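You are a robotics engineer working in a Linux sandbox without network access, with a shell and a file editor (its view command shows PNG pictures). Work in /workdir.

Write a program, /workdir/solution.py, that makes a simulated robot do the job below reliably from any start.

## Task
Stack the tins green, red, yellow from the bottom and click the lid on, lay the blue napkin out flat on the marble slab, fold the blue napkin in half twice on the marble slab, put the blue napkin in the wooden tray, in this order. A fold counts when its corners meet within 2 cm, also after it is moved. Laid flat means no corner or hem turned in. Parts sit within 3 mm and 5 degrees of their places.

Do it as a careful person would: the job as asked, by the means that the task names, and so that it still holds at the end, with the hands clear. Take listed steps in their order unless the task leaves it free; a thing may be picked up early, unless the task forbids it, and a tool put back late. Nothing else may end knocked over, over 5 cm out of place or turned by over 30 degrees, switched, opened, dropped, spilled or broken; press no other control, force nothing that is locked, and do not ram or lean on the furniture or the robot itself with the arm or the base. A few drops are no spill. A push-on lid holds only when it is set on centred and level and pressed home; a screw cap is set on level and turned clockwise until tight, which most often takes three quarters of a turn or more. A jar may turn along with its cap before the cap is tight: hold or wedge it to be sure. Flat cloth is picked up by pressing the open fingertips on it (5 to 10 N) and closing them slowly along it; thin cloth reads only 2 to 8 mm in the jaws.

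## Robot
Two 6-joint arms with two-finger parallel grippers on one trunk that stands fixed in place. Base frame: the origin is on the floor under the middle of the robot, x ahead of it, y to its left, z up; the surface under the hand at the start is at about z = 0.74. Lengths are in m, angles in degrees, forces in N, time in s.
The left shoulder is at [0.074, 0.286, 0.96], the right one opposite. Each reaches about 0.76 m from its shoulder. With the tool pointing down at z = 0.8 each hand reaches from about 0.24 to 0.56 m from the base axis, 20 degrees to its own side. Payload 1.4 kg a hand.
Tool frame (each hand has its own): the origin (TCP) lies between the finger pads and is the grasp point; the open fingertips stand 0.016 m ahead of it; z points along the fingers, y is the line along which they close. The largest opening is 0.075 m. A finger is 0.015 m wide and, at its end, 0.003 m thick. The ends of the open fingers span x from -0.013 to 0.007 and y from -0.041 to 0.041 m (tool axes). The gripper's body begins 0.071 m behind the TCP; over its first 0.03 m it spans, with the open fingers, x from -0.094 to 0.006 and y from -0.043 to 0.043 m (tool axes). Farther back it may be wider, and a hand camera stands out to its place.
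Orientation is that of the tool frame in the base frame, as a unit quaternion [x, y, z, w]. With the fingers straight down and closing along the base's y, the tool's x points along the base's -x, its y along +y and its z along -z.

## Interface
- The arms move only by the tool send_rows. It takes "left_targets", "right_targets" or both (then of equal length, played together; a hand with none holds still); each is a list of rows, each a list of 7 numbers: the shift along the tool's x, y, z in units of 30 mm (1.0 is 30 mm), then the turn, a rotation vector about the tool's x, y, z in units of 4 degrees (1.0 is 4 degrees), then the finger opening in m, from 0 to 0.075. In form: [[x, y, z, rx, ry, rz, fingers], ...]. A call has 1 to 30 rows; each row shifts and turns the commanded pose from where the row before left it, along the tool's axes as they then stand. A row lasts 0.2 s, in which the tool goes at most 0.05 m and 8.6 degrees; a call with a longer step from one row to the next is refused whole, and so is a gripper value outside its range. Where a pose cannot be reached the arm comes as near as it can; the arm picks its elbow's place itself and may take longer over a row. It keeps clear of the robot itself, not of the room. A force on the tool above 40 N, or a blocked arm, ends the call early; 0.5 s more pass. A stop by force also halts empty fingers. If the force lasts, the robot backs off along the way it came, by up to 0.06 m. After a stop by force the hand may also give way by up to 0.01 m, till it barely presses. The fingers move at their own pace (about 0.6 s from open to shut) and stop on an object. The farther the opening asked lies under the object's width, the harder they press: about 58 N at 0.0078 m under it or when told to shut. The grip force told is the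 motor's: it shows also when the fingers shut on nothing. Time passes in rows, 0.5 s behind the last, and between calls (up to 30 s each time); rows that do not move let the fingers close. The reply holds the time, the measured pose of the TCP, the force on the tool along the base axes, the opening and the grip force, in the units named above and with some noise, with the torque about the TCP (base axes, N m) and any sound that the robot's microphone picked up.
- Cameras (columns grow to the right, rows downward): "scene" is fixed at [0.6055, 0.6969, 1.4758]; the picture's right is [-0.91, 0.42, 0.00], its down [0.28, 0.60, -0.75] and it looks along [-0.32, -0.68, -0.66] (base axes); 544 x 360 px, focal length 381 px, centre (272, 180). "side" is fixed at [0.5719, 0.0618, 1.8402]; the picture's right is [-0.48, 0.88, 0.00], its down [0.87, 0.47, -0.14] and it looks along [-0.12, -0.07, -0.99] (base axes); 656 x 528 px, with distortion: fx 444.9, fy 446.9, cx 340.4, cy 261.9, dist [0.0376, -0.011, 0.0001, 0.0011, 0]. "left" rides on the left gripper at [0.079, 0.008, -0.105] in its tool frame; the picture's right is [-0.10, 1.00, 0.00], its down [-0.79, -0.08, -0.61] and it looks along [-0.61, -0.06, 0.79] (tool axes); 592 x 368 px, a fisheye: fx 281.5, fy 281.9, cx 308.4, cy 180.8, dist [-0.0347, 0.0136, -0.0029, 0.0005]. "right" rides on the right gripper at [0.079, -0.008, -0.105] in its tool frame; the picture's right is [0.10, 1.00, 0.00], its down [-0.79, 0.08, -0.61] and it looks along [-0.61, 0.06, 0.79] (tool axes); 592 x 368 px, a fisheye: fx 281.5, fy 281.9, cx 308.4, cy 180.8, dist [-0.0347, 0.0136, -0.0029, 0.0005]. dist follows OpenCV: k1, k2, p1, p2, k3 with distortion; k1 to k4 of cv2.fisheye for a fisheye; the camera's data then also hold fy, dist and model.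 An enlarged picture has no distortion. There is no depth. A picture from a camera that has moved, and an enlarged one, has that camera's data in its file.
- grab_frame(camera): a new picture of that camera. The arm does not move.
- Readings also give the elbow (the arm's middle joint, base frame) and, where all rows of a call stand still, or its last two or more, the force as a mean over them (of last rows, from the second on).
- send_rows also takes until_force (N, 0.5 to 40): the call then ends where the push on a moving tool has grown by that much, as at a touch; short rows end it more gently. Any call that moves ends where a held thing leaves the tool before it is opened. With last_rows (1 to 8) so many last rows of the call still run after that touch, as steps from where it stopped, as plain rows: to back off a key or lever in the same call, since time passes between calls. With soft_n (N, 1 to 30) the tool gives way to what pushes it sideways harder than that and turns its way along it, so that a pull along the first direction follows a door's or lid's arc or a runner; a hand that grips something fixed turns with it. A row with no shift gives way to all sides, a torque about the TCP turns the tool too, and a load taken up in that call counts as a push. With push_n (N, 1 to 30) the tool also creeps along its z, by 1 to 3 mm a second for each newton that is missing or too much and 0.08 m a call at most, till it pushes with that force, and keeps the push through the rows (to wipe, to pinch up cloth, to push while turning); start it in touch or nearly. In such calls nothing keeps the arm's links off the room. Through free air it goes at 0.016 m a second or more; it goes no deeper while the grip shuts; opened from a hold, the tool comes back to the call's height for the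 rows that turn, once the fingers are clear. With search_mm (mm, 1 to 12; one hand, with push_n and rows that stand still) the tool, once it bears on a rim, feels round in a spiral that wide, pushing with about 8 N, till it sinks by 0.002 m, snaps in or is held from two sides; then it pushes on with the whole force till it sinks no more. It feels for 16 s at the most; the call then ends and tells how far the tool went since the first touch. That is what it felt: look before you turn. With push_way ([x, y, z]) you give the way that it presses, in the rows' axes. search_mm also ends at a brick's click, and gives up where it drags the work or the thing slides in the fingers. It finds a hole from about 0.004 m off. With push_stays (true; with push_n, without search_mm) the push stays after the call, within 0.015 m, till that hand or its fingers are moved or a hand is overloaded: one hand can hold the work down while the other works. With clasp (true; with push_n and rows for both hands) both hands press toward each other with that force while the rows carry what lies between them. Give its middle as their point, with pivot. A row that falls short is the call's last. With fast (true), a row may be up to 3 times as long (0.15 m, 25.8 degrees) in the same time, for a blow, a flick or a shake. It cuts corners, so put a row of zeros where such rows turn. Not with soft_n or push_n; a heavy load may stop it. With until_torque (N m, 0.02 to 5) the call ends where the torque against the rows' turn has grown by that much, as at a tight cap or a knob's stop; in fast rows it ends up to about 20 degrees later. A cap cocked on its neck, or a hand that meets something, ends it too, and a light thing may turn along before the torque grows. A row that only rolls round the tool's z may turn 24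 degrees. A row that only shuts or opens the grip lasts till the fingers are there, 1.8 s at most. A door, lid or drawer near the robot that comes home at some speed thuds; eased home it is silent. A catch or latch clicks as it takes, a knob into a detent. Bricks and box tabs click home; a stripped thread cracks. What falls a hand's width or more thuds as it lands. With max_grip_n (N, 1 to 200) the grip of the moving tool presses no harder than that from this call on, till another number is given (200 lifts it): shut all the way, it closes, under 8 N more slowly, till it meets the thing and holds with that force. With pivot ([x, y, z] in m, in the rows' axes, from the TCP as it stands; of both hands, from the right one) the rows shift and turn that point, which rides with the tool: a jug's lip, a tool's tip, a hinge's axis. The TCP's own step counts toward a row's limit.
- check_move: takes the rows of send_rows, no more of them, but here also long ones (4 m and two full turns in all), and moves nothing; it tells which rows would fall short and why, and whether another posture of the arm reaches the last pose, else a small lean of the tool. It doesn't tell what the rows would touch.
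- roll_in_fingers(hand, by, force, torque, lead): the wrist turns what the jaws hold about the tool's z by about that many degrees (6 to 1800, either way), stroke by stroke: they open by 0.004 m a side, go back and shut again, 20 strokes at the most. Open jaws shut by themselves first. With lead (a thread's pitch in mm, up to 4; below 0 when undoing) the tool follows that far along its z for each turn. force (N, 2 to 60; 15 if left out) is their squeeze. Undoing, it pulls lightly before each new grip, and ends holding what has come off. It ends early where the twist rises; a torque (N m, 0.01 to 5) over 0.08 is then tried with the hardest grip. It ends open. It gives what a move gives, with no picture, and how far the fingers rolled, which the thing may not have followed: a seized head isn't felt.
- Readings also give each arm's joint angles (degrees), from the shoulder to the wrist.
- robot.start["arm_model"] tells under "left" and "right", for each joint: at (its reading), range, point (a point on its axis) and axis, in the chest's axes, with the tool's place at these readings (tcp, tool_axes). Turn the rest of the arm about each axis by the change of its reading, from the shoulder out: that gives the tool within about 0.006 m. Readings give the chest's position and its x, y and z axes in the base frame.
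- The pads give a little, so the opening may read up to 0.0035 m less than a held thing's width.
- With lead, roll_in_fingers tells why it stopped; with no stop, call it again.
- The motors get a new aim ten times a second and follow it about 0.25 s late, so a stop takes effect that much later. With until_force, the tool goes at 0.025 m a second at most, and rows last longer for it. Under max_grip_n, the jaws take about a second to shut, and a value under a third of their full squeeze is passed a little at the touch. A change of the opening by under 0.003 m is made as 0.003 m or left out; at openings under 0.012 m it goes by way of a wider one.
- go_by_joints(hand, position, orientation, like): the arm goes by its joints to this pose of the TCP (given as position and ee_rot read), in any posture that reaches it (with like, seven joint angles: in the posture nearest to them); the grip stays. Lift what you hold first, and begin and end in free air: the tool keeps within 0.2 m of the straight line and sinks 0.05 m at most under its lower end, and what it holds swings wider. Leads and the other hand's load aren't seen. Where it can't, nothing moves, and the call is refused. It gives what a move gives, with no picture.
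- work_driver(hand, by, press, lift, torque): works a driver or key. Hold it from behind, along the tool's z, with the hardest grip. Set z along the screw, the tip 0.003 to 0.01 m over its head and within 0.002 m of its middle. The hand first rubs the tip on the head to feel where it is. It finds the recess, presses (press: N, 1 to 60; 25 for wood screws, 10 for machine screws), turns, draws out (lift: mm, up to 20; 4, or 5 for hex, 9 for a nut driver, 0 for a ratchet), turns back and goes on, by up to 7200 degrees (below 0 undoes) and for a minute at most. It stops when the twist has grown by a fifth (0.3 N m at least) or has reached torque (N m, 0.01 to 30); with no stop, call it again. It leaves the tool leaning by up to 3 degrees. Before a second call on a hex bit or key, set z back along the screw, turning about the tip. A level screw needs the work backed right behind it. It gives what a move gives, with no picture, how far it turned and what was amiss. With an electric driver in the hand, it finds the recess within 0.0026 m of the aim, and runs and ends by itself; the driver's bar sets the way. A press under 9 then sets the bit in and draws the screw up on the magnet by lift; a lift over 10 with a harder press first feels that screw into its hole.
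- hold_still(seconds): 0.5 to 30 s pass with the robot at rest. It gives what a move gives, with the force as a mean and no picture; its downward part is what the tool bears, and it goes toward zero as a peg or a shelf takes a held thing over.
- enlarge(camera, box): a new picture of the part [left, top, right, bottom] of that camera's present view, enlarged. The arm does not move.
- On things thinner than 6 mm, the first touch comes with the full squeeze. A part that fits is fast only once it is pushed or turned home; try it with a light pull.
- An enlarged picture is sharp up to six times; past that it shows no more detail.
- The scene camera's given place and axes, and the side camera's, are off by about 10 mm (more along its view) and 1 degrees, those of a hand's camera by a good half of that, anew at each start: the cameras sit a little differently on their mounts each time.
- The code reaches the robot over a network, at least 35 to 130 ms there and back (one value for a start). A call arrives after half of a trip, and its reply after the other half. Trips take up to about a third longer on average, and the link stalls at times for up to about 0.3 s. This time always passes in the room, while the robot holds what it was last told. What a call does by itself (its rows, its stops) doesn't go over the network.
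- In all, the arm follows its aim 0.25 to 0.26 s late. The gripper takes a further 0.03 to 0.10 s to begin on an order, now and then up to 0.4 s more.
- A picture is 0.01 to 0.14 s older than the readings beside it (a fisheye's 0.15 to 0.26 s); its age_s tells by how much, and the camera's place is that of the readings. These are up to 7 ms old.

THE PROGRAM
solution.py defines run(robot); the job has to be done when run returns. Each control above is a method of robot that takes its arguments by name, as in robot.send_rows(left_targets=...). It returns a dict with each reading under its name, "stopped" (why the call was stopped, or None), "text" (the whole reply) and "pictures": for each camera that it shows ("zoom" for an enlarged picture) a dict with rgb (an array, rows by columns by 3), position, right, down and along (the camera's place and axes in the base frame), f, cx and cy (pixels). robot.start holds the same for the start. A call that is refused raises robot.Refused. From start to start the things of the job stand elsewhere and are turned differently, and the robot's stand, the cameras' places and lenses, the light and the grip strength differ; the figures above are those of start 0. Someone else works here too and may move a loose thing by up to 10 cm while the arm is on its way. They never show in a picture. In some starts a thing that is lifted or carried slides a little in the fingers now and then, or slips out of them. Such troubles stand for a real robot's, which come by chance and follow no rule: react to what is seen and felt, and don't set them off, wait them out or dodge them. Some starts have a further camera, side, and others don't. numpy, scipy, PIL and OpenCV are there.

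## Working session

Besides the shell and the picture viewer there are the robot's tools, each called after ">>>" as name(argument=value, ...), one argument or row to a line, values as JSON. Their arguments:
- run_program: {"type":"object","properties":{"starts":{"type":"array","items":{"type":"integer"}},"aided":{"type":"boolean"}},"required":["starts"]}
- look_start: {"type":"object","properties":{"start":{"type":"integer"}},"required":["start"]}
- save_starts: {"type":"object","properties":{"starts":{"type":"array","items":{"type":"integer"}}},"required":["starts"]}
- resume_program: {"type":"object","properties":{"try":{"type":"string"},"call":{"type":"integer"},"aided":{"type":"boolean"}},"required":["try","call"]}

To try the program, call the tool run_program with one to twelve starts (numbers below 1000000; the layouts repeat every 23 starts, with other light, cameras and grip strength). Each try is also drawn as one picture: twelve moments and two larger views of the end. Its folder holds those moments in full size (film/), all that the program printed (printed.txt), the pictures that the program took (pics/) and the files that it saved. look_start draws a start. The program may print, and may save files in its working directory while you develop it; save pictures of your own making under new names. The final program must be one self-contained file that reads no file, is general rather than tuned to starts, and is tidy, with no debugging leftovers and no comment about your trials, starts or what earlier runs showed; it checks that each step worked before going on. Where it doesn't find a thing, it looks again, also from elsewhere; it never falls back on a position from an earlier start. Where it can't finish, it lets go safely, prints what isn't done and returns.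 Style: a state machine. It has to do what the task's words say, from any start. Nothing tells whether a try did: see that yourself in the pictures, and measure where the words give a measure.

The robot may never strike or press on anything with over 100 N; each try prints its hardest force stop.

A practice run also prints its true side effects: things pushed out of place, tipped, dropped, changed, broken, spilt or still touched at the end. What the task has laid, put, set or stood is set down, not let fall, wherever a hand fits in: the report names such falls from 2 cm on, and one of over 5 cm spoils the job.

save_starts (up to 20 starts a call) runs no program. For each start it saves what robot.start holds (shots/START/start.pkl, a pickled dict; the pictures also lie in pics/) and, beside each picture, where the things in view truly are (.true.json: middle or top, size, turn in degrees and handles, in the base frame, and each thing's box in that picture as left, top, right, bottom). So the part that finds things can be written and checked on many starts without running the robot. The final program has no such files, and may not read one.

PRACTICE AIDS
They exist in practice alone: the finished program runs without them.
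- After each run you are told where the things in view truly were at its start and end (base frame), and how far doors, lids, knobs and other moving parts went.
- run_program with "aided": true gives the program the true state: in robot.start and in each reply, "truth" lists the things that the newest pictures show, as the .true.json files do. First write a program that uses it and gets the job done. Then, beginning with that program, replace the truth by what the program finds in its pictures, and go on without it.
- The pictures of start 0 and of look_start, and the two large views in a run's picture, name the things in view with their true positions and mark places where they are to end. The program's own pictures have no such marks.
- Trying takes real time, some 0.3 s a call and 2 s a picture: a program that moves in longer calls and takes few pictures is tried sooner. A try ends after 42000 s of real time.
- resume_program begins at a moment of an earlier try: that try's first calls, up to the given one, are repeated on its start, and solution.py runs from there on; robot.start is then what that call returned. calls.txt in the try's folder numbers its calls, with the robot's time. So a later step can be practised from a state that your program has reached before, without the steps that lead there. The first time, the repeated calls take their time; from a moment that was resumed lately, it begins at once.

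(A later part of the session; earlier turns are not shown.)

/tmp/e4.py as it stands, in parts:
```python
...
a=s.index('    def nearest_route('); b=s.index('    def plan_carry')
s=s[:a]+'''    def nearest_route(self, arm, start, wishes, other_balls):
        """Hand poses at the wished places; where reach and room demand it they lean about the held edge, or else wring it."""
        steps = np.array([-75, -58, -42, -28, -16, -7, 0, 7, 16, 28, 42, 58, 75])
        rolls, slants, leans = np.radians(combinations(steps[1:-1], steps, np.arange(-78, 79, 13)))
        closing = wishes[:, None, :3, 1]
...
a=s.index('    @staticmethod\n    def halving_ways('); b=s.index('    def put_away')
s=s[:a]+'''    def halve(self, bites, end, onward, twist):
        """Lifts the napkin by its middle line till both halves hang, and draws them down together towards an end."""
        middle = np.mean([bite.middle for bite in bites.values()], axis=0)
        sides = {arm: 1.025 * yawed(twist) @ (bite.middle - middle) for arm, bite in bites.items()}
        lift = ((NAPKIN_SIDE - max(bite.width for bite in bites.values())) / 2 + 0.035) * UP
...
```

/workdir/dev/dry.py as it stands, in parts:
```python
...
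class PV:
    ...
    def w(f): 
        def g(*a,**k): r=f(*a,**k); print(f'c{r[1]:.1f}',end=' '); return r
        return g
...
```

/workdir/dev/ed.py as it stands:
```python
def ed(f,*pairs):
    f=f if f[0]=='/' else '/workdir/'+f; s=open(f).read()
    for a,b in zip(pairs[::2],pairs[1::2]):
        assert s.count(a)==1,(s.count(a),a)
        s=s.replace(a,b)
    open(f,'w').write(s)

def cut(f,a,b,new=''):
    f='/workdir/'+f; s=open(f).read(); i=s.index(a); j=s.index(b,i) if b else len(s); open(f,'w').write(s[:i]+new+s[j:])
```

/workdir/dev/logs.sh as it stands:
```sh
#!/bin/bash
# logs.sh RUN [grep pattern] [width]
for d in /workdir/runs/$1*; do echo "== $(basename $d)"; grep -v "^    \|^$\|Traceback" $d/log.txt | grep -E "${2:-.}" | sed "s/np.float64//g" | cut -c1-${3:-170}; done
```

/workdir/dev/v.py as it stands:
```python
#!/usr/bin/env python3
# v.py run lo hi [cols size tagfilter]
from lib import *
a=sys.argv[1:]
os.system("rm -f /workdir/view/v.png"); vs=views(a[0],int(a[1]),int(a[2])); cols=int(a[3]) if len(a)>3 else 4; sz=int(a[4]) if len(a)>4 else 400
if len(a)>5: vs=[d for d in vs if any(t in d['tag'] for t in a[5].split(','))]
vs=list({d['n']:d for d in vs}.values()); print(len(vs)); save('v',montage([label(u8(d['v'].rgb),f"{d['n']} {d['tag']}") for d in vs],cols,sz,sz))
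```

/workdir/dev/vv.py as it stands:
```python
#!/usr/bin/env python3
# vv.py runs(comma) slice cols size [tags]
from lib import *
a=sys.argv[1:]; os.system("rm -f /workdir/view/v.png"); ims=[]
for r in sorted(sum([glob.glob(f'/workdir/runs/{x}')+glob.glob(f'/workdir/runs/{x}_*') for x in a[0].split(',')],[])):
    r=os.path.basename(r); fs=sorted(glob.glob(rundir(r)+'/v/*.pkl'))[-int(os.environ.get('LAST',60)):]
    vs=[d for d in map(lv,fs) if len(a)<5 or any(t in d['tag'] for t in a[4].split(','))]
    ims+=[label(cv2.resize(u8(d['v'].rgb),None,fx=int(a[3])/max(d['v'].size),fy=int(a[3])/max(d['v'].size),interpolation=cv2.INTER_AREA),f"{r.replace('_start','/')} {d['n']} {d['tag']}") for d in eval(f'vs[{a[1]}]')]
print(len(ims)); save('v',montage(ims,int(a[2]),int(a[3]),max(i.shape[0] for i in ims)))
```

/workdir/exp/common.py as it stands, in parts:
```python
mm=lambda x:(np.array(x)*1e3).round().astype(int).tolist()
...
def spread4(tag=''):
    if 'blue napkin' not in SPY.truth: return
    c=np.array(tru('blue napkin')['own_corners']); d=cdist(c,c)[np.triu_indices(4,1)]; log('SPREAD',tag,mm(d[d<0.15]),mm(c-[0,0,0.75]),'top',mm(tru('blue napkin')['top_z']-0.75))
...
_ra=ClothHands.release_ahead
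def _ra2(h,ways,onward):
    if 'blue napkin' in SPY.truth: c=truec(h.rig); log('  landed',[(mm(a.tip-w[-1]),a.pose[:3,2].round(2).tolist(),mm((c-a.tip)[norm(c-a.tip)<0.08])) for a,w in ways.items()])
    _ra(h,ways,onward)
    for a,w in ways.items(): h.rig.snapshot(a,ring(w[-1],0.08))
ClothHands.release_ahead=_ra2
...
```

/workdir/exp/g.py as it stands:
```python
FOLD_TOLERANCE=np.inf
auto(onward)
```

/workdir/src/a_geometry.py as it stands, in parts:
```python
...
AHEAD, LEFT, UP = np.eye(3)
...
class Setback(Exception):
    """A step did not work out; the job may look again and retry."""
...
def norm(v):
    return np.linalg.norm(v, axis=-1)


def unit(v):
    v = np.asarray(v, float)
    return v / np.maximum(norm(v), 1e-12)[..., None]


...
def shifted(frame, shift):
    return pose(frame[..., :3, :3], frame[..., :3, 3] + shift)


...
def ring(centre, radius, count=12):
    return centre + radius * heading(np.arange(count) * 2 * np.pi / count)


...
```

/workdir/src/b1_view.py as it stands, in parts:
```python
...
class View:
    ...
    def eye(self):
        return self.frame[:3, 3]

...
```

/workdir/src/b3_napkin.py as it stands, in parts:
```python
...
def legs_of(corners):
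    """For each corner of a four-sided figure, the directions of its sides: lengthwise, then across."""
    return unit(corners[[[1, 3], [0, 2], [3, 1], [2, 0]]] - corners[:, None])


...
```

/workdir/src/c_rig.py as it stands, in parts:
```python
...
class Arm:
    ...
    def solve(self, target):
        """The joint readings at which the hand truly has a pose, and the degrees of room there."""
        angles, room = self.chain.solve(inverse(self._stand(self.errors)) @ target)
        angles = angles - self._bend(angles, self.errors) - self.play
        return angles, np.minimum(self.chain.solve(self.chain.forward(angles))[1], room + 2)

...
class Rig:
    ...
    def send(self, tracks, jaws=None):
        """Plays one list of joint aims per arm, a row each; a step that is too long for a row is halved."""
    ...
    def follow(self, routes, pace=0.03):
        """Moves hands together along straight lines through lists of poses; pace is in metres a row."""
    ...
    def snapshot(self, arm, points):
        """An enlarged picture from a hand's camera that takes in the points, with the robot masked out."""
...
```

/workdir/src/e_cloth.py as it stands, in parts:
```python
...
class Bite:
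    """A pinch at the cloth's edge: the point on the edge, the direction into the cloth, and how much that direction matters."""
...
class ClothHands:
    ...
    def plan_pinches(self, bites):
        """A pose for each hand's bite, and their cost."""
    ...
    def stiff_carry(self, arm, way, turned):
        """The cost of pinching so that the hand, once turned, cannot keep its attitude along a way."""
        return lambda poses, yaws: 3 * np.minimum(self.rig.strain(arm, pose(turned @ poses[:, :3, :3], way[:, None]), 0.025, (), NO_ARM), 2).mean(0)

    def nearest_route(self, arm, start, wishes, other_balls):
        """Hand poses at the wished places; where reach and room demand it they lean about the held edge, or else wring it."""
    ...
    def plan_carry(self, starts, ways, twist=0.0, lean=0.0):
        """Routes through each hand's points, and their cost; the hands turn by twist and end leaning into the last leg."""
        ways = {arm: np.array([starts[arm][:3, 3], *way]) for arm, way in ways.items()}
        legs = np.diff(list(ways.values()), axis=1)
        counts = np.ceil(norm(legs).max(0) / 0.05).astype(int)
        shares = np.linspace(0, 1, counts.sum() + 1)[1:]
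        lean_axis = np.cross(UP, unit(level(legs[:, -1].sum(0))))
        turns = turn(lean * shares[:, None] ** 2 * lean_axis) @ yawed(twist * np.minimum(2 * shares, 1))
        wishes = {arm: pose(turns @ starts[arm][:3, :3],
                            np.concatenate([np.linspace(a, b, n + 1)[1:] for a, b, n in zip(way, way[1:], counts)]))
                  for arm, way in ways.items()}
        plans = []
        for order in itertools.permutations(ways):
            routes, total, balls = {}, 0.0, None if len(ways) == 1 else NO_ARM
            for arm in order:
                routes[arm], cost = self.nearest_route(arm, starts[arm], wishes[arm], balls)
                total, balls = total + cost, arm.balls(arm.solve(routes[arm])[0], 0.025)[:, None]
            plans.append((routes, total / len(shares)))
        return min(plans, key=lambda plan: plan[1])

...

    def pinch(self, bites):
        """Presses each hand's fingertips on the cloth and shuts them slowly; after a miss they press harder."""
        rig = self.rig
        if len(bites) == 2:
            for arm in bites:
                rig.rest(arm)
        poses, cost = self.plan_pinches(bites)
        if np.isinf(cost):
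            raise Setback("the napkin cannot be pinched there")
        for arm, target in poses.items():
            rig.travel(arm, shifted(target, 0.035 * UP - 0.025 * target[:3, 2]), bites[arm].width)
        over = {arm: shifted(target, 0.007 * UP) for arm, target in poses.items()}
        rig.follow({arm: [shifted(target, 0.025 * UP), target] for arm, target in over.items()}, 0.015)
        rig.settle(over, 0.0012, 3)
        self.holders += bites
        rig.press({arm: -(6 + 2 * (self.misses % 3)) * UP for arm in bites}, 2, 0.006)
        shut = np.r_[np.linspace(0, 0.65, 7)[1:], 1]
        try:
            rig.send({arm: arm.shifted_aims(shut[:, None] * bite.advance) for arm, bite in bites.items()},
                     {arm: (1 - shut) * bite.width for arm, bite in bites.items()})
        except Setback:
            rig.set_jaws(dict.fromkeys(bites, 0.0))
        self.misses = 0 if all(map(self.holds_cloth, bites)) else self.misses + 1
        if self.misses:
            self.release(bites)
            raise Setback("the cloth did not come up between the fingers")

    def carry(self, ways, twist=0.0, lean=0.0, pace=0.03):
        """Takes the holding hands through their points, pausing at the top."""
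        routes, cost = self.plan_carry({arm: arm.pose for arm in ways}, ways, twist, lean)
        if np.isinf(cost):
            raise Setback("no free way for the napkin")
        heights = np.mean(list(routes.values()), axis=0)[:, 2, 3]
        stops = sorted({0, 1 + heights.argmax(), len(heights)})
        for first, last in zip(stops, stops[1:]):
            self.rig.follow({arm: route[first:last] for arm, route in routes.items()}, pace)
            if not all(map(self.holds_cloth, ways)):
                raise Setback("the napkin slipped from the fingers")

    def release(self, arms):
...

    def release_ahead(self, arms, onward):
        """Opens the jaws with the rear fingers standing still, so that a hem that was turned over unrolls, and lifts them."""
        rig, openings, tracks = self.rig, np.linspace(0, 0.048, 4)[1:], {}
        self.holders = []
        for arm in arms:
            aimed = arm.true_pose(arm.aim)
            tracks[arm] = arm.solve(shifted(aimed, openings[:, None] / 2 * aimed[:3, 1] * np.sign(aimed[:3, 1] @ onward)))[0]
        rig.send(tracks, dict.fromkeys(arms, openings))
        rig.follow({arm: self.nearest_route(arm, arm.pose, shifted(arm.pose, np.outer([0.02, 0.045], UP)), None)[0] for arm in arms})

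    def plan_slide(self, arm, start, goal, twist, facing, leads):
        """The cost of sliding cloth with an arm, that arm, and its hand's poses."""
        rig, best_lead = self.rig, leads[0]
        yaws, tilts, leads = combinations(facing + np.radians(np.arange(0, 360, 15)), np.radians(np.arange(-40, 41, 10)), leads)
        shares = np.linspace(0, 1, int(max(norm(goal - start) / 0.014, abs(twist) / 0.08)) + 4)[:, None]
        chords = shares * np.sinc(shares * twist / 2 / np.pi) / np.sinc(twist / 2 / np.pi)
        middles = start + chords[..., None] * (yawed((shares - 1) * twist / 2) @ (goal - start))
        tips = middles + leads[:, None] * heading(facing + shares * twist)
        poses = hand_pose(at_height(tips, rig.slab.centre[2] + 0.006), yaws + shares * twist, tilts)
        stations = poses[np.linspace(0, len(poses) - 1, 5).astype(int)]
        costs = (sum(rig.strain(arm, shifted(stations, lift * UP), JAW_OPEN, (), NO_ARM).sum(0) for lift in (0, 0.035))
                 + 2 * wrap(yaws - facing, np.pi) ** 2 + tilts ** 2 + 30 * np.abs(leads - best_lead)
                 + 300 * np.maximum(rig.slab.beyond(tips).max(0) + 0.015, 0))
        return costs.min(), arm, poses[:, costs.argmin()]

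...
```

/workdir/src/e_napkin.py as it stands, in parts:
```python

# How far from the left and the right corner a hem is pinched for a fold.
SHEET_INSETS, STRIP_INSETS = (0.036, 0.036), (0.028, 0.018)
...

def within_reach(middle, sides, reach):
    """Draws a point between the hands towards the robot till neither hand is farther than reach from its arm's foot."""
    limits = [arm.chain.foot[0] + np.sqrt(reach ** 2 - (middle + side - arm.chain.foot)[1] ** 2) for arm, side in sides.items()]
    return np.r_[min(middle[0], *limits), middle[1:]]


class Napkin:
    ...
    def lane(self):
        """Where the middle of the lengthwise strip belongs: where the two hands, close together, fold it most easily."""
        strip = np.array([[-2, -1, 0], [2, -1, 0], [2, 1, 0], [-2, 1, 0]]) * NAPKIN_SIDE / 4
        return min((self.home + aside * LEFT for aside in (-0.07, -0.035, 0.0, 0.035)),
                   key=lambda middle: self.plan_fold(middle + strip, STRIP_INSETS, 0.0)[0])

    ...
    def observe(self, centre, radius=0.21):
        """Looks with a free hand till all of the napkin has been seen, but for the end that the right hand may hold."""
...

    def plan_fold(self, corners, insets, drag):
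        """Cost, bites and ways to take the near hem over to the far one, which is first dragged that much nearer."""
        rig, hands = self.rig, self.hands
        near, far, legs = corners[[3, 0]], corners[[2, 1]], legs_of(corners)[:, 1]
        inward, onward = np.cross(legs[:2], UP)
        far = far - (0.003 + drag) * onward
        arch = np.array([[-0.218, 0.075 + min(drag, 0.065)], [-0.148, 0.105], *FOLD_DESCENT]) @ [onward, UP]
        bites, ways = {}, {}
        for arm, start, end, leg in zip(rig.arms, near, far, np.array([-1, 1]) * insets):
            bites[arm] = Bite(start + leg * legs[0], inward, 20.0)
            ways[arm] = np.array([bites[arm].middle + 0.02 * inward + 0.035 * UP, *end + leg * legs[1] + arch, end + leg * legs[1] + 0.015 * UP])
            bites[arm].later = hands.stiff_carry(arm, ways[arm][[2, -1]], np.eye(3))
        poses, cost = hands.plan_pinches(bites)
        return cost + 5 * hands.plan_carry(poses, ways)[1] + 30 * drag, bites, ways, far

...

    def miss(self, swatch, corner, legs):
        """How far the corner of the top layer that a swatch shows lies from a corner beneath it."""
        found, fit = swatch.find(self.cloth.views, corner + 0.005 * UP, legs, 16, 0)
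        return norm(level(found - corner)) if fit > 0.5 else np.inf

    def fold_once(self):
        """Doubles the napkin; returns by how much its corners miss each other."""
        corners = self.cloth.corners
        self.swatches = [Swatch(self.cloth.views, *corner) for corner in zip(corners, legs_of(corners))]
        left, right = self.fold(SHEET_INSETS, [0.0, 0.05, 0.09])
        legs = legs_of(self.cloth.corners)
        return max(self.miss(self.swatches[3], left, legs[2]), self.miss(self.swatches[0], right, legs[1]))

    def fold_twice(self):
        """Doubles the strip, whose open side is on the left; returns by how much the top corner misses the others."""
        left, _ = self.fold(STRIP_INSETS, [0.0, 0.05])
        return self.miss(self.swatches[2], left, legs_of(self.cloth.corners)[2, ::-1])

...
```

View /workdir/view/v.png

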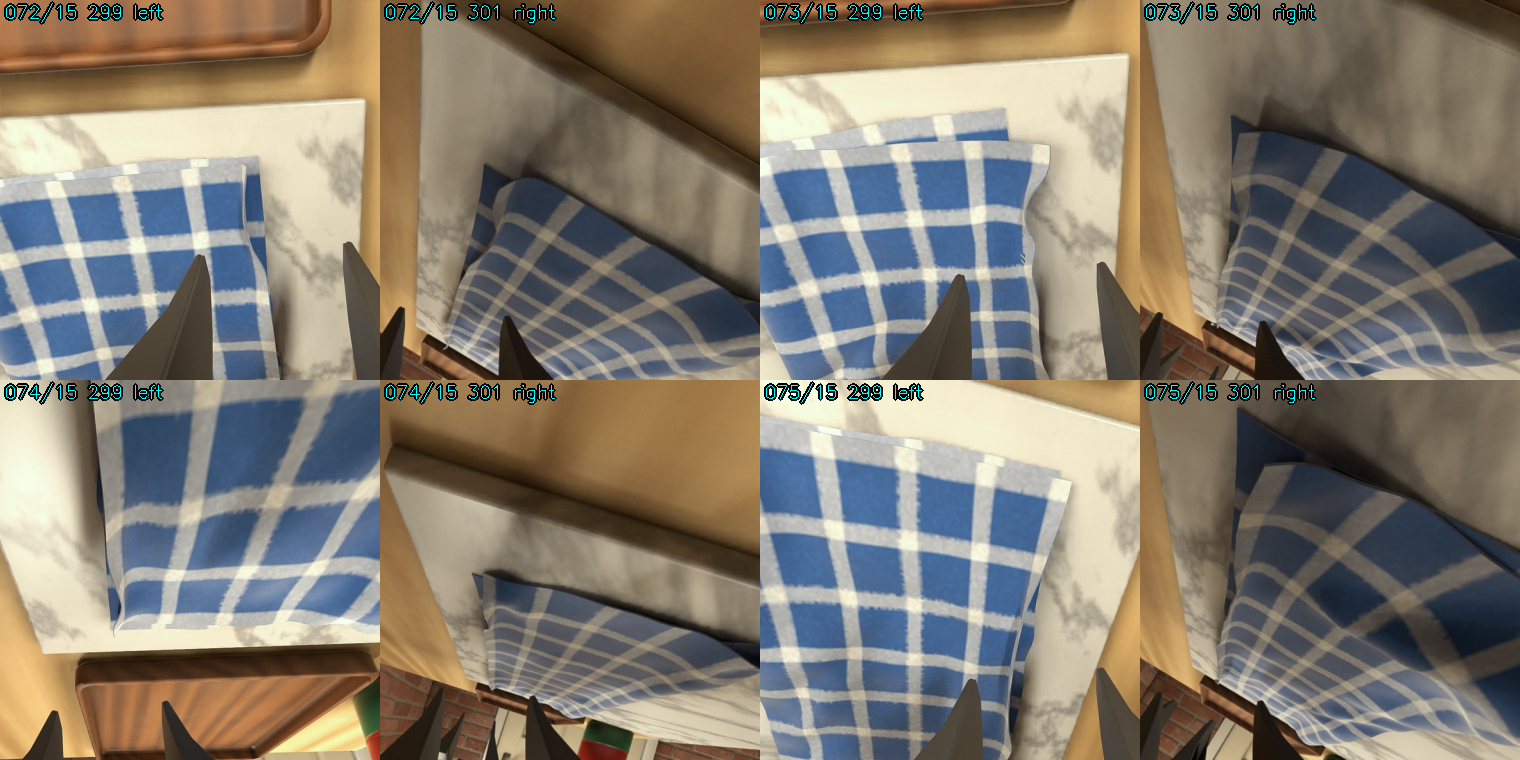

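```bash
cd /workdir && cp -r src /tmp/src_075 && python3 - <<'EOF'
import sys; sys.path.insert(0,'dev')
from ed import *
ed('src/e_cloth.py','''    def pinch(self, bites):
        """Presses each hand's fingertips on the cloth and shuts them slowly; after a miss they press harder."""''','''    def pinch(self, bites):
        """Presses each hand's fingertips on the cloth and shuts them slowly; after a miss they press harder."""''',
'norm(legs).max(0) / 0.05)','norm(legs).max(0) / 0.044)',
'''            if not all(map(self.holds_cloth, ways)):
                raise Setback("the napkin slipped from the fingers")
''','''            self.check_hold(ways)
''','''    def pinch(self, bites):''','''    def check_hold(self, arms):
        if not all(map(self.holds_cloth, arms)):
            raise Setback("the napkin slipped from the fingers")

    def pinch(self, bites):''')
cut('src/e_cloth.py','    def release_ahead(','    def plan_slide','''    def release_ahead(self, landings, onward):
        """Opens the jaws with the rear fingers at these poses, so that a hem that was turned over unrolls, and lifts them."""
        rig, openings, tracks = self.rig, np.array([0, 0, 0.016, 0.032, 0.048]), {}
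        self.holders = []
        for arm, landing in landings.items():
            ahead = landing[:3, 1] * np.sign(landing[:3, 1] @ onward)
            tracks[arm] = arm.solve(shifted(landing, openings[:, None] / 2 * ahead))[0] + arm.aim - arm.angles
        rig.send(tracks, dict.fromkeys(landings, openings))
        rig.follow({arm: self.nearest_route(arm, arm.pose, shifted(arm.pose, np.outer([0.02, 0.045], UP)), None)[0] for arm in landings})

''')
cut('src/e_napkin.py','# How far from the left','def within_reach','''# How far from its corners a hem is pinched for a fold, and its way onto the hem beneath: how far beyond that, and how high.
FOLD_INSET = 0.02
FOLD_ARCH = np.array([[-0.218, 0.075], [-0.148, 0.105], [-0.09, 0.075], [-0.042, 0.032], [-0.029, 0.013]])


''')
cut('src/e_napkin.py','    def plan_fold(','    def miss(','''    def plan_fold(self, corners):
        """Cost, bites and routes to take the near hem over to the far one."""
        rig, hands = self.rig, self.hands
        near, far, legs = corners[[3, 0]], corners[[2, 1]], legs_of(corners)[:, 1]
        inward, onward = np.cross(legs[:2], UP)
        bites, ways = {}, {}
        for arm, start, end, inset in zip(rig.arms, near, far - 0.004 * onward, (-FOLD_INSET, FOLD_INSET)):
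            bites[arm] = Bite(start + inset * legs[0], inward, 20.0)
            way = end + inset * legs[1] + np.r_[FOLD_ARCH, [[-0.005, 0.015]]] @ [onward, UP]
            ways[arm] = np.array([bites[arm].middle + 0.025 * inward + 0.035 * UP, *way])
            bites[arm].later = hands.stiff_carry(arm, way[[1, -1]], np.eye(3))
        poses, cost = hands.plan_pinches(bites)
        routes, strain = hands.plan_carry(poses, ways)
        return cost + 5 * strain, bites, {arm: route[:-1] for arm, route in routes.items()}

    def fold(self):
        """Lays the near hem on the far one; returns the far left and right corners.

        A pinched hem takes a set, so the hands do not linger.
        """
        rig, hands, corners = self.rig, self.hands, self.cloth.corners
        along = unit(corners[2] - corners[1])
        onward = np.cross(along, UP)
        _, bites, routes = self.plan_fold(corners)
        hands.pinch(bites)
        routes = {arm: shifted(route, (arm.tip - bites[arm].middle) @ along * along) for arm, route in routes.items()}
        rig.follow(routes, 0.045)
        hands.check_hold(routes)
        hands.release_ahead({arm: route[-1] for arm, route in routes.items()}, onward)
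        self.crease = -onward
        far = corners[[2, 1]] - 0.004 * onward
        self.observe(far.mean(0) - 0.07 * onward, 0.04 + norm(far[0] - far[1]) / 2)
        return far

''')
ed('src/e_napkin.py','self.plan_fold(middle + strip, STRIP_INSETS, 0.0)','self.plan_fold(middle + strip)','self.fold(SHEET_INSETS, [0.0, 0.05, 0.09])','self.fold()','self.fold(STRIP_INSETS, [0.0, 0.05])','self.fold()')
ed('exp/common.py',"(mm(a.tip-w[-1]),","(mm(a.tip-w[:3,3]),","h.rig.snapshot(a,ring(w[-1],0.08))","h.rig.snapshot(a,ring(w[:3,3],0.08))","    _ra(h,ways,onward)\n","    _ra(h,ways,onward); spread4('released')\n")
EOF
dev/x.sh exp/common.py exp/g.py; python3 -c "import solution"; cat dev/dry2.py; grep -n "glare" src/*.py
```

```text
from dry import *
ClothHands.plan_carry=ClothHands.plan_carry.__closure__[0].cell_contents
def desc(p): return f"{np.degrees(bearing(-level(p[:3, 0]))):.0f}/{np.degrees(np.arcsin(-p[2,0])):.0f}/{np.degrees(np.arcsin(p[2,1])):.0f}"
_c=ClothHands.carry; _s=ClothHands.slide
def carry(h,ways,twist=0,lean=0,pace=0.03):
    r,c=h.plan_carry({a:a.pose for a in ways},ways,twist,lean)
    print(f'c{c:.1f}',end=' ')
    if 'v' in sys.argv[1]:
        for a in r: print(a.name[0],*[desc(p) for p in [a.pose,*r[a][::-4][::-1]]],end=' ')
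    _c(h,ways,twist,lean,pace)
def slide(h,*a):
    _s(h,*a); arm=min(h.rig.arms,key=lambda a:a.tip[2]); print('slid',arm.name[0],desc(arm.pose),end=' ')
ClothHands.carry=carry; ClothHands.slide=slide
Rig.snapshot=lambda *a:None; Swatch.find=lambda s,v,g,*a:(g,0.9)
_r=ClothHands.release_ahead
def ra(h,w,o): print('x',[round(a.tip[0],2).item() for a in w],[desc(a.pose) for a in w],end=' '); _r(h,w,o)
ClothHands.release_ahead=ra
for s in map(int,sys.argv[2:]):
    rig,T=fake(s); n=Napkin(rig); print(s,rig.slab.centre[:2].round(2),end=' '); n.crease=-AHEAD; n.miss=lambda *a:0; n.swatches=[0]*4
    if '1' in sys.argv[1]: setc(n,n.home,rect(.31,.31)); do('f1',n.fold_once,rect(0.155,0.31))
    if '2' in sys.argv[1]: setc(n,n.home+0.04*AHEAD,rect(.155,.31)); do('t',n.turn_strip,rect(0.31,0.155)); setc(n,n.lane,rect(.31,.151)); print("lane",(n.lane-n.home)[1].round(2),end=""); do('f2',n.fold_twice,rect(0.155,0.155))
    n.tray=Square(at_height(T.get('wooden tray',dict(centre=rig.slab.centre+[0.15,0.32,0]))['centre'],0.762),0.05,TRAY_SIDE)
    if '3' in sys.argv[1]: n.crease=-AHEAD; setc(n,n.lane+0.06*AHEAD,rect(.155,.155)); do('t',n.turn_packet,rect(0.155,0.155)); do('put',n.put_away,rect(0.155,0.155))
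    print(flush=True)
src/b1_view.py:10:        self.glare = 240 * balance[0]
src/b3_napkin.py:60:            stripes |= fresh & (tint > -0.115) & (rgb[..., 0] < view.glare)
```

>>> resume_program(
  try="054_start15",
  call=286,
  aided=true,
)

```text
start 15: the program ran to its end; ended at 1176 s after 435 calls; force stops 0; side effects: none; picture: runs/076_start15/film.png
truly, at the start (base frame, m): green tiffin tin middle [0.295, 0.54, 0.763], turned -90.0 degrees; red tiffin tin middle [0.307, 0.056, 0.763], turned -113.0 degrees; yellow tiffin tin middle [0.277, 0.66, 0.763], turned 119.0 degrees; tiffin lid middle [0.272, -0.083, 0.754], turned 131.0 degrees; blue napkin middle [0.556, 0.024, 0.76], its own corners [[0.559, 0.053, 0.741], [0.631, -0.002, 0.742], [0.59, 0.061, 0.778], [0.464, 0.024, 0.741]], 21% lying open; marble slab top [0.41, 0.29, 0.75], turned -90.0 degrees; lunch tray top [0.468, 0.6, 0.745], turned -89.0 degrees; wooden tray middle [0.468, 0.6, 0.751], turned -89.0 degrees
truly, at the end (base frame, m): green tiffin tin middle [0.295, 0.54, 0.763], turned -90.0 degrees; red tiffin tin middle [0.295, 0.541, 0.803], turned -43.0 degrees; yellow tiffin tin middle [0.295, 0.542, 0.843], turned 121.0 degrees; tiffin lid middle [0.295, 0.542, 0.874], turned -148.0 degrees; blue napkin middle [0.469, 0.594, 0.751], its own corners [[0.557, 0.523, 0.749], [0.521, 0.513, 0.748], [0.538, 0.544, 0.756], [0.528, 0.514, 0.746]], 26% lying open; marble slab top [0.41, 0.29, 0.75], turned -90.0 degrees; lunch tray top [0.469, 0.599, 0.745], turned -90.0 degrees
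```

```bash
cd /workdir; dev/logs.sh 076 "drawn|landed|SPREAD|swatch|REPLY|Error|Refused|SETB|seen" 260; cd dev; python3 vv.py 076 : 7 280
```

```text
== 076_start15
[295 393s 10r]   seen search 3 share 1.02 hem [0.317] open 0.96
[304 411s 34r]   drawn [('left', 2.4, [9, 5, 4], 'yaw 93 z [-0.05  0.49 -0.87]'), ('right', 1.8, [16, 5, 2], 'yaw 94 z [-0.03  0.58 -0.82]')]
[305 415s 51r]   landed [([3, 1, 7], [0.01, 0.5, -0.86], [[-2, 13, -5], [22, 21, -19]]), ([-8, 3, 1], [0.34, 0.61, -0.71], [[37, -28, -13], [-10, -14, 7]])]
[307 418s 58r] SPREAD released [18, 3] [[539, 446, 15], [547, 454, 1], [569, 148, 1], [568, 151, 2]] top 15
[318 433s 71r]   seen fold 2 share 0.51 hem [0.323] open 0.48
[318 433s 71r]   swatch top shift [0, -2] fit 0.96 true-found [[-12, -1, 10], [-4, 7, -4]]
[318 433s 71r]   swatch top shift [5, -3] fit 0.88 true-found [[0, 2, -4], [-1, 5, -3]]
[320 433s 72r] SPREAD fold_once [18, 3] [[539, 446, 15], [547, 454, 1], [569, 148, 1], [568, 151, 2]] top 15
[331 453s 118r]   seen swivel 1 share 0.53 hem [0.162] open 0.49
[332 453s 123r] SPREAD turn_strip [18, 5] [[267, 288, 15], [261, 298, 1], [568, 250, 1], [564, 251, 3]] top 16
[343 477s 155r]   seen centre 1 share 0.51 hem [0.149] open 0.49
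[352 498s 197r]   drawn [('left', 2.4, [15, -11, 4], 'yaw 90 z [ 0.01 -0.33 -0.95]'), ('right', 1.8, [16, 3, 2], 'yaw 92 z [-0.    0.58 -0.81]')]
[353 501s 219r]   landed [([4, 2, 6], [0.05, -0.31, -0.95], [[-1, 10, 20], [-2, 25, -4], [25, 34, -18], [21, 35, -18]]), ([-7, 6, 6], [0.36, 0.61, -0.71], [])]
[355 504s 230r] SPREAD released [38, 35, 37, 39, 39, 3] [[571, 273, 1], [544, 277, 27], [555, 304, 1], [552, 305, 1]] top 27
[363 516s 240r]   seen fold 1 share 0.26 hem [0.159] open 0.26
[363 516s 240r]   swatch top shift [-17, -10] fit 0.77 true-found [[35, -18, -4], [8, -14, 22], [19, 13, -4], [16, 14, -4]]
[367 519s 244r] SPREAD fold_twice [38, 35, 37, 39, 39, 3] [[571, 273, 1], [544, 277, 27], [555, 304, 1], [552, 305, 1]] top 27
[387 551s 364r]   seen swivel 1 share 0.27 hem [0.138] open 0.25
[391 554s 368r] SPREAD turn_packet [36, 35, 39, 38, 38, 4] [[485, 254, 1], [489, 279, 26], [516, 271, 1], [518, 275, 1]] top 26
[397 572s 448r]   drawn [('left', 8.8, [2, 7, 5], 'yaw 92 z [-0.    0.31 -0.95]')]
[404 588s 505r]   seen put_away 1 share 0.26 hem [0.159] open 0.25
[434 620s 537r] SETBACK put_away Setback('the wooden tray is not in sight') ['put_away', 'next_for_napkin', 'locate_tray']
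[435 620s 537r] SPREAD put_away [40, 36, 40, 42, 42, 5] [[547, 529, -4], [539, 557, 23], [571, 556, -4], [571, 561, -4]] top 26
[442 633s 547r]   seen search 2 share 0.27 hem [0.157] open 0.25
[451 647s 593r]   drawn [('left', 24.8, [-7, 2, 78], 'yaw 3 z [ 0.42  0.09 -0.9 ]')]
[451 647s 593r] SETBACK fetch Setback('the cloth did not come up between the fingers') ['fetch', 'fetch', '_pn', 'pinch']
[457 656s 600r]   seen search 2 share 0.28 hem [0.156] open 0.25
[464 668s 639r]   drawn [('left', 1.8, [7, -11, 9], 'yaw 4 z [ 0.31  0.03 -0.95]')]
[480 700s 712r]   seen search 1 share 0.21 hem [0.] open 0.17
[488 716s 762r]   drawn [('right', 1.8, [-11, 11, 5], 'yaw 66 z [ 0.18  0.47 -0.86]')]
[497 740s 850r]   seen draw_out 2 share 0.29 hem [0.] open 0.33
[504 751s 894r]   drawn [('left', 2.4, [-5, -12, 4], 'yaw -36 z [ 0.23 -0.19 -0.95]')]
[512 778s 969r]   seen stretch 1 share 0.43 hem [0.231] open 0.39
[519 793s 995r]   drawn [('right', 1.8, [2, 10, 3], 'yaw 16 z [ 0.28  0.08 -0.96]')]
[525 812s 1073r]   seen draw_out 1 share 0.44 hem [0.212] open 0.59
[532 824s 1115r]   drawn [('left', 4.9, [-7, -14, 4], 'yaw -47 z [ 0.21 -0.24 -0.95]')]
[544 858s 1195r]   seen stretch 2 share 0.76 hem [0.245] open 0.69
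[552 874s 1221r]   drawn [('right', 1.8, [16, 13, 11], 'yaw -19 z [ 0.48 -0.15 -0.86]')]
[562 897s 1306r]   seen draw_out 2 share 0.44 hem [0.15] open 0.48
[567 908s 1345r]   drawn [('left', 1.8, [-11, -5, 5], 'yaw -92 z [-0.01 -0.42 -0.91]')]
[578 938s 1411r]   seen stretch 2 share 0.99 hem [0.222] open 0.92
[601 975s 1486r]   seen scrape 2 share 1.04 hem [0.309] open 0.96
[610 993s 1512r]   drawn [('left', 2.4, [12, 5, 4], 'yaw 91 z [-0.02  0.5  -0.87]'), ('right', 1.8, [17, 3, 2], 'yaw 92 z [ 0.    0.49 -0.87]')]
[611 996s 1526r]   landed [([3, -3, 7], [0.03, 0.5, -0.87], [[15, 2, -19], [-1, 7, -6]]), ([-7, 6, 3], [0.26, 0.59, -0.77], [[-5, -20, -6], [7, -34, -3]])]
[613 999s 1534r] SPREAD released [31, 19] [[559, 136, 5], [533, 120, 10], [546, 428, 1], [543, 432, 19]] top 22
[621 1012s 1544r]   seen fold 1 share 0.55 hem [0.323] open 0.51
[621 1012s 1544r]   swatch top shift [3, -6] fit 0.95 true-found [[-10, -12, -4], [-13, -8, 14]]
[621 1012s 1544r]   swatch top shift [8, 4] fit 0.71 true-found [[-9, 3, 0], [-35, -13, 5]]
[622 1012s 1545r] SPREAD fold_once [31, 19] [[559, 136, 5], [533, 120, 10], [546, 428, 1], [543, 432, 19]] top 22
[633 1030s 1583r]   seen swivel 1 share 0.54 hem [0.146] open 0.51
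[634 1030s 1584r] SPREAD turn_strip [33, 19] [[571, 220, 3], [577, 188, 10], [286, 292, 1], [281, 289, 19]] top 21
[648 1050s 1619r]   seen centre 2 share 0.54 hem [0.147] open 0.51
[656 1073s 1654r]   drawn [('left', 2.1, [15, -7, 6], 'yaw -89 z [ 0.  -0.6 -0.8]'), ('right', 6.3, [16, 4, 4], 'yaw 91 z [-0.    0.59 -0.81]')]
[657 1077s 1673r]   landed [([1, -1, 7], [0.03, -0.59, -0.81], [[29, 36, -16], [35, 3, -10], [-1, 17, -7], [-1, 12, 15]]), ([-6, 6, 4], [0.27, 0.57, -0.77], [])]
[659 1080s 1688r] SPREAD released [36, 29, 30, 22, 11, 25] [[560, 300, 3], [568, 265, 9], [549, 275, 12], [572, 273, 2]] top 30
[667 1091s 1699r]   seen fold 1 share 0.27 hem [0.175] open 0.26
[667 1091s 1699r]   swatch top shift [14, -18] fit 0.42 true-found [[-13, 25, -2], [-5, -10, 4], [-24, 0, 7], [-1, -2, -3]]
[671 1095s 1703r] SPREAD fold_twice [36, 29, 30, 22, 11, 25] [[560, 300, 3], [568, 265, 9], [549, 275, 12], [572, 273, 2]] top 30
[692 1125s 1830r]   seen swivel 1 share 0.27 hem [0.156] open 0.27
[696 1128s 1834r] SPREAD turn_packet [36, 27, 29, 23, 10, 26] [[529, 276, 4], [496, 263, 8], [505, 284, 13], [504, 261, 2]] top 29
[701 1145s 1878r]   drawn [('left', 8.8, [0, 6, 5], 'yaw 93 z [-0.02  0.3  -0.95]')]
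[711 1163s 1927r]   seen put_away 2 share 0.26 hem [0.158] open 0.26
[721 1175s 1939r] SPREAD put_away [37, 29, 31, 36, 7, 33] [[557, 523, -1], [521, 513, -2], [538, 544, 6], [528, 514, -4]] top 27
60
```

View /workdir/view/v.png

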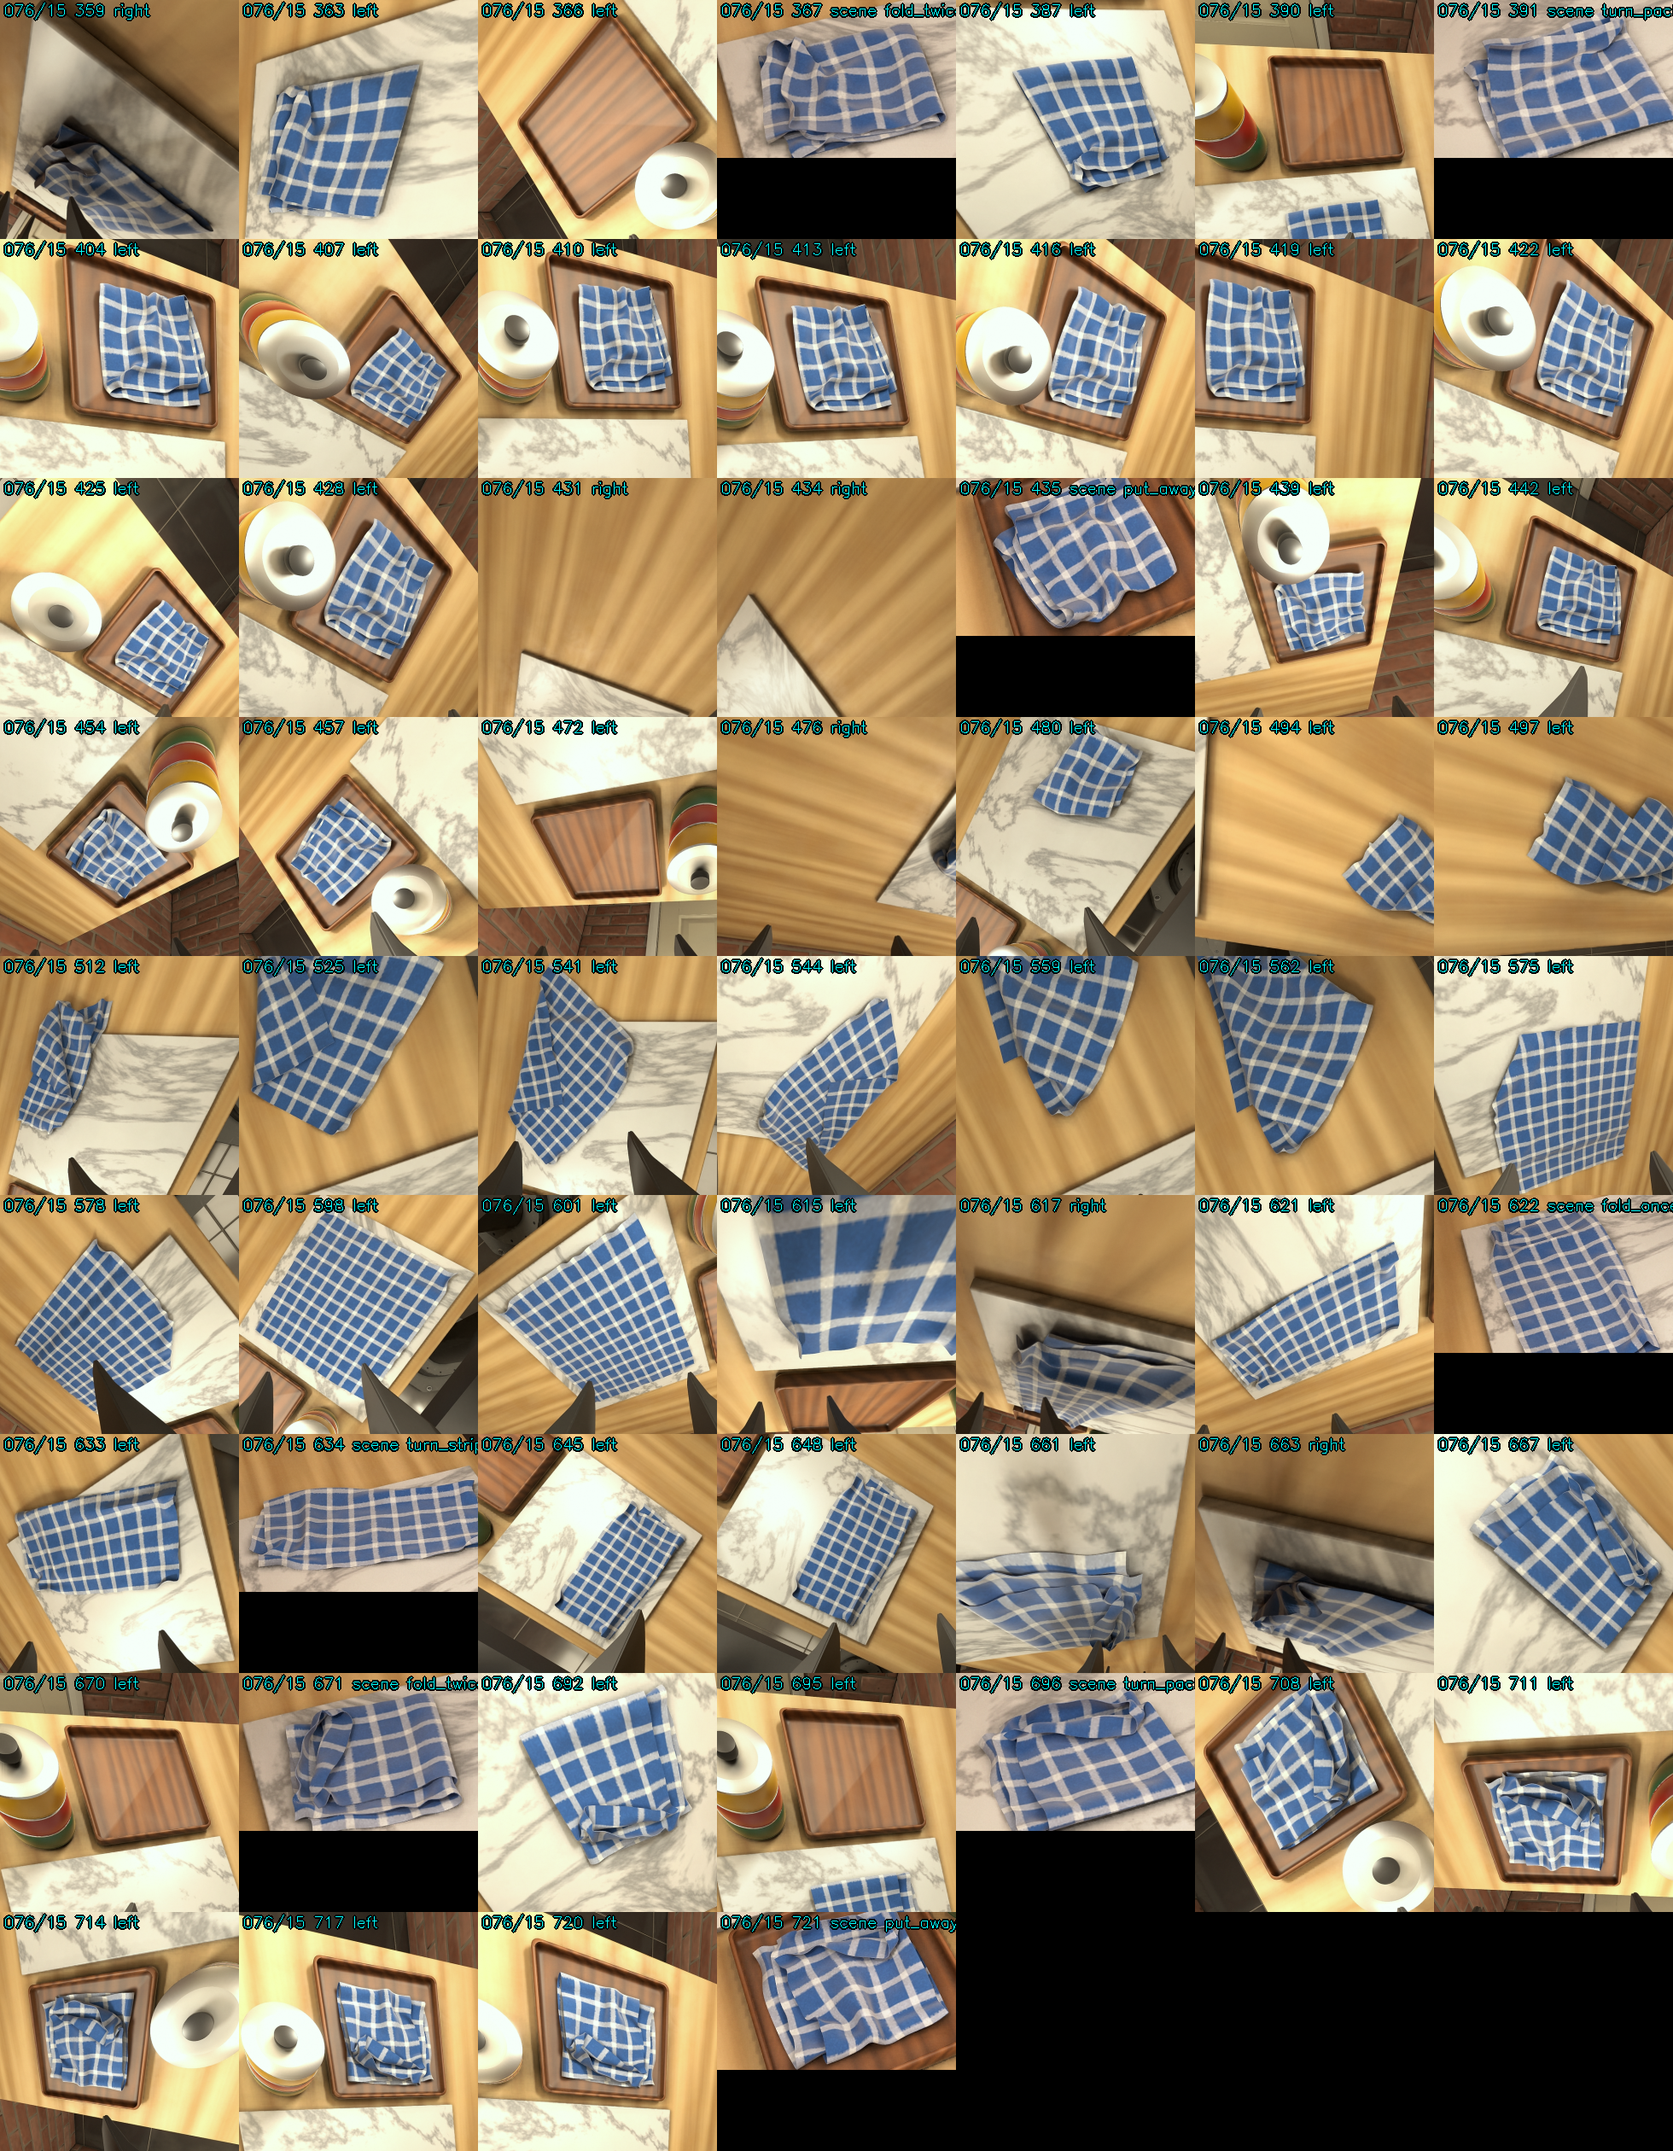

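```bash
cd /workdir/dev && python3 v.py 076_start15 305 367 4 420; ls ../runs/076_start15/ck; ../dev/logs.sh 076 "SHAPE|NAP" 200 | head -12
```

```text
13
0295.pkl
0318.pkl
0331.pkl
0343.pkl
0366.pkl
0390.pkl
0434.pkl
0442.pkl
0451.pkl
0457.pkl
0469.pkl
0480.pkl
0497.pkl
0512.pkl
0525.pkl
0544.pkl
0562.pkl
0578.pkl
0601.pkl
0621.pkl
0633.pkl
0648.pkl
0670.pkl
0695.pkl
0720.pkl
== 076_start15
[295 393s 10r]   SHAPE find_napkin -> fold_once sides [308, 299, 312, 314] cg [4, 2, 1, 6] eg 6 true [313, 300, 307, 314] [437, 435] 0.96
[318 433s 71r]   SHAPE fold_once -> turn_strip sides [150, 303, 148, 320] cg [6, 1, 3, 1] eg 8 true [18, 307, 3, 297] [300, 304] 0.48
[318 433s 71r] NAP  [[539, 446, 765], [547, 454, 751], [569, 148, 751], [568, 151, 752]] open 0.48 top 0.765 jaws []
[331 453s 121r]   SHAPE turn_strip -> centre sides [319, 166, 310, 160] cg [2, 2, 2, 1] eg 9 true [18, 311, 5, 300] [304, 307] 0.49
[331 453s 121r] NAP  [[267, 288, 765], [261, 298, 751], [568, 250, 751], [564, 251, 753]] open 0.49 top 0.766 jaws []
[343 477s 155r]   SHAPE centre -> fold_twice sides [315, 150, 309, 147] cg [2, 2, 1, 4] eg 8 true [18, 312, 4, 300] [305, 308] 0.49
[343 477s 155r] NAP  [[252, 290, 765], [244, 298, 751], [556, 302, 751], [552, 302, 753]] open 0.49 top 0.766 jaws []
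[366 519s 244r]   SHAPE fold_twice -> turn_packet sides [155, 154, 163, 155] cg [1, 3, 19, 2] eg 6 true [38, 39, 3, 37] [35, 39] 0.26
[366 519s 244r] NAP  [[571, 273, 751], [544, 277, 777], [555, 304, 751], [552, 305, 751]] open 0.26 top 0.777 jaws []
[390 554s 367r]   SHAPE turn_packet -> put_away sides [154, 164, 162, 156] cg [3, 17, 1, 3] eg 3 true [36, 38, 4, 39] [35, 38] 0.25
[390 554s 367r] NAP  [[485, 254, 751], [489, 279, 776], [516, 271, 751], [518, 275, 751]] open 0.25 top 0.776 jaws []
```

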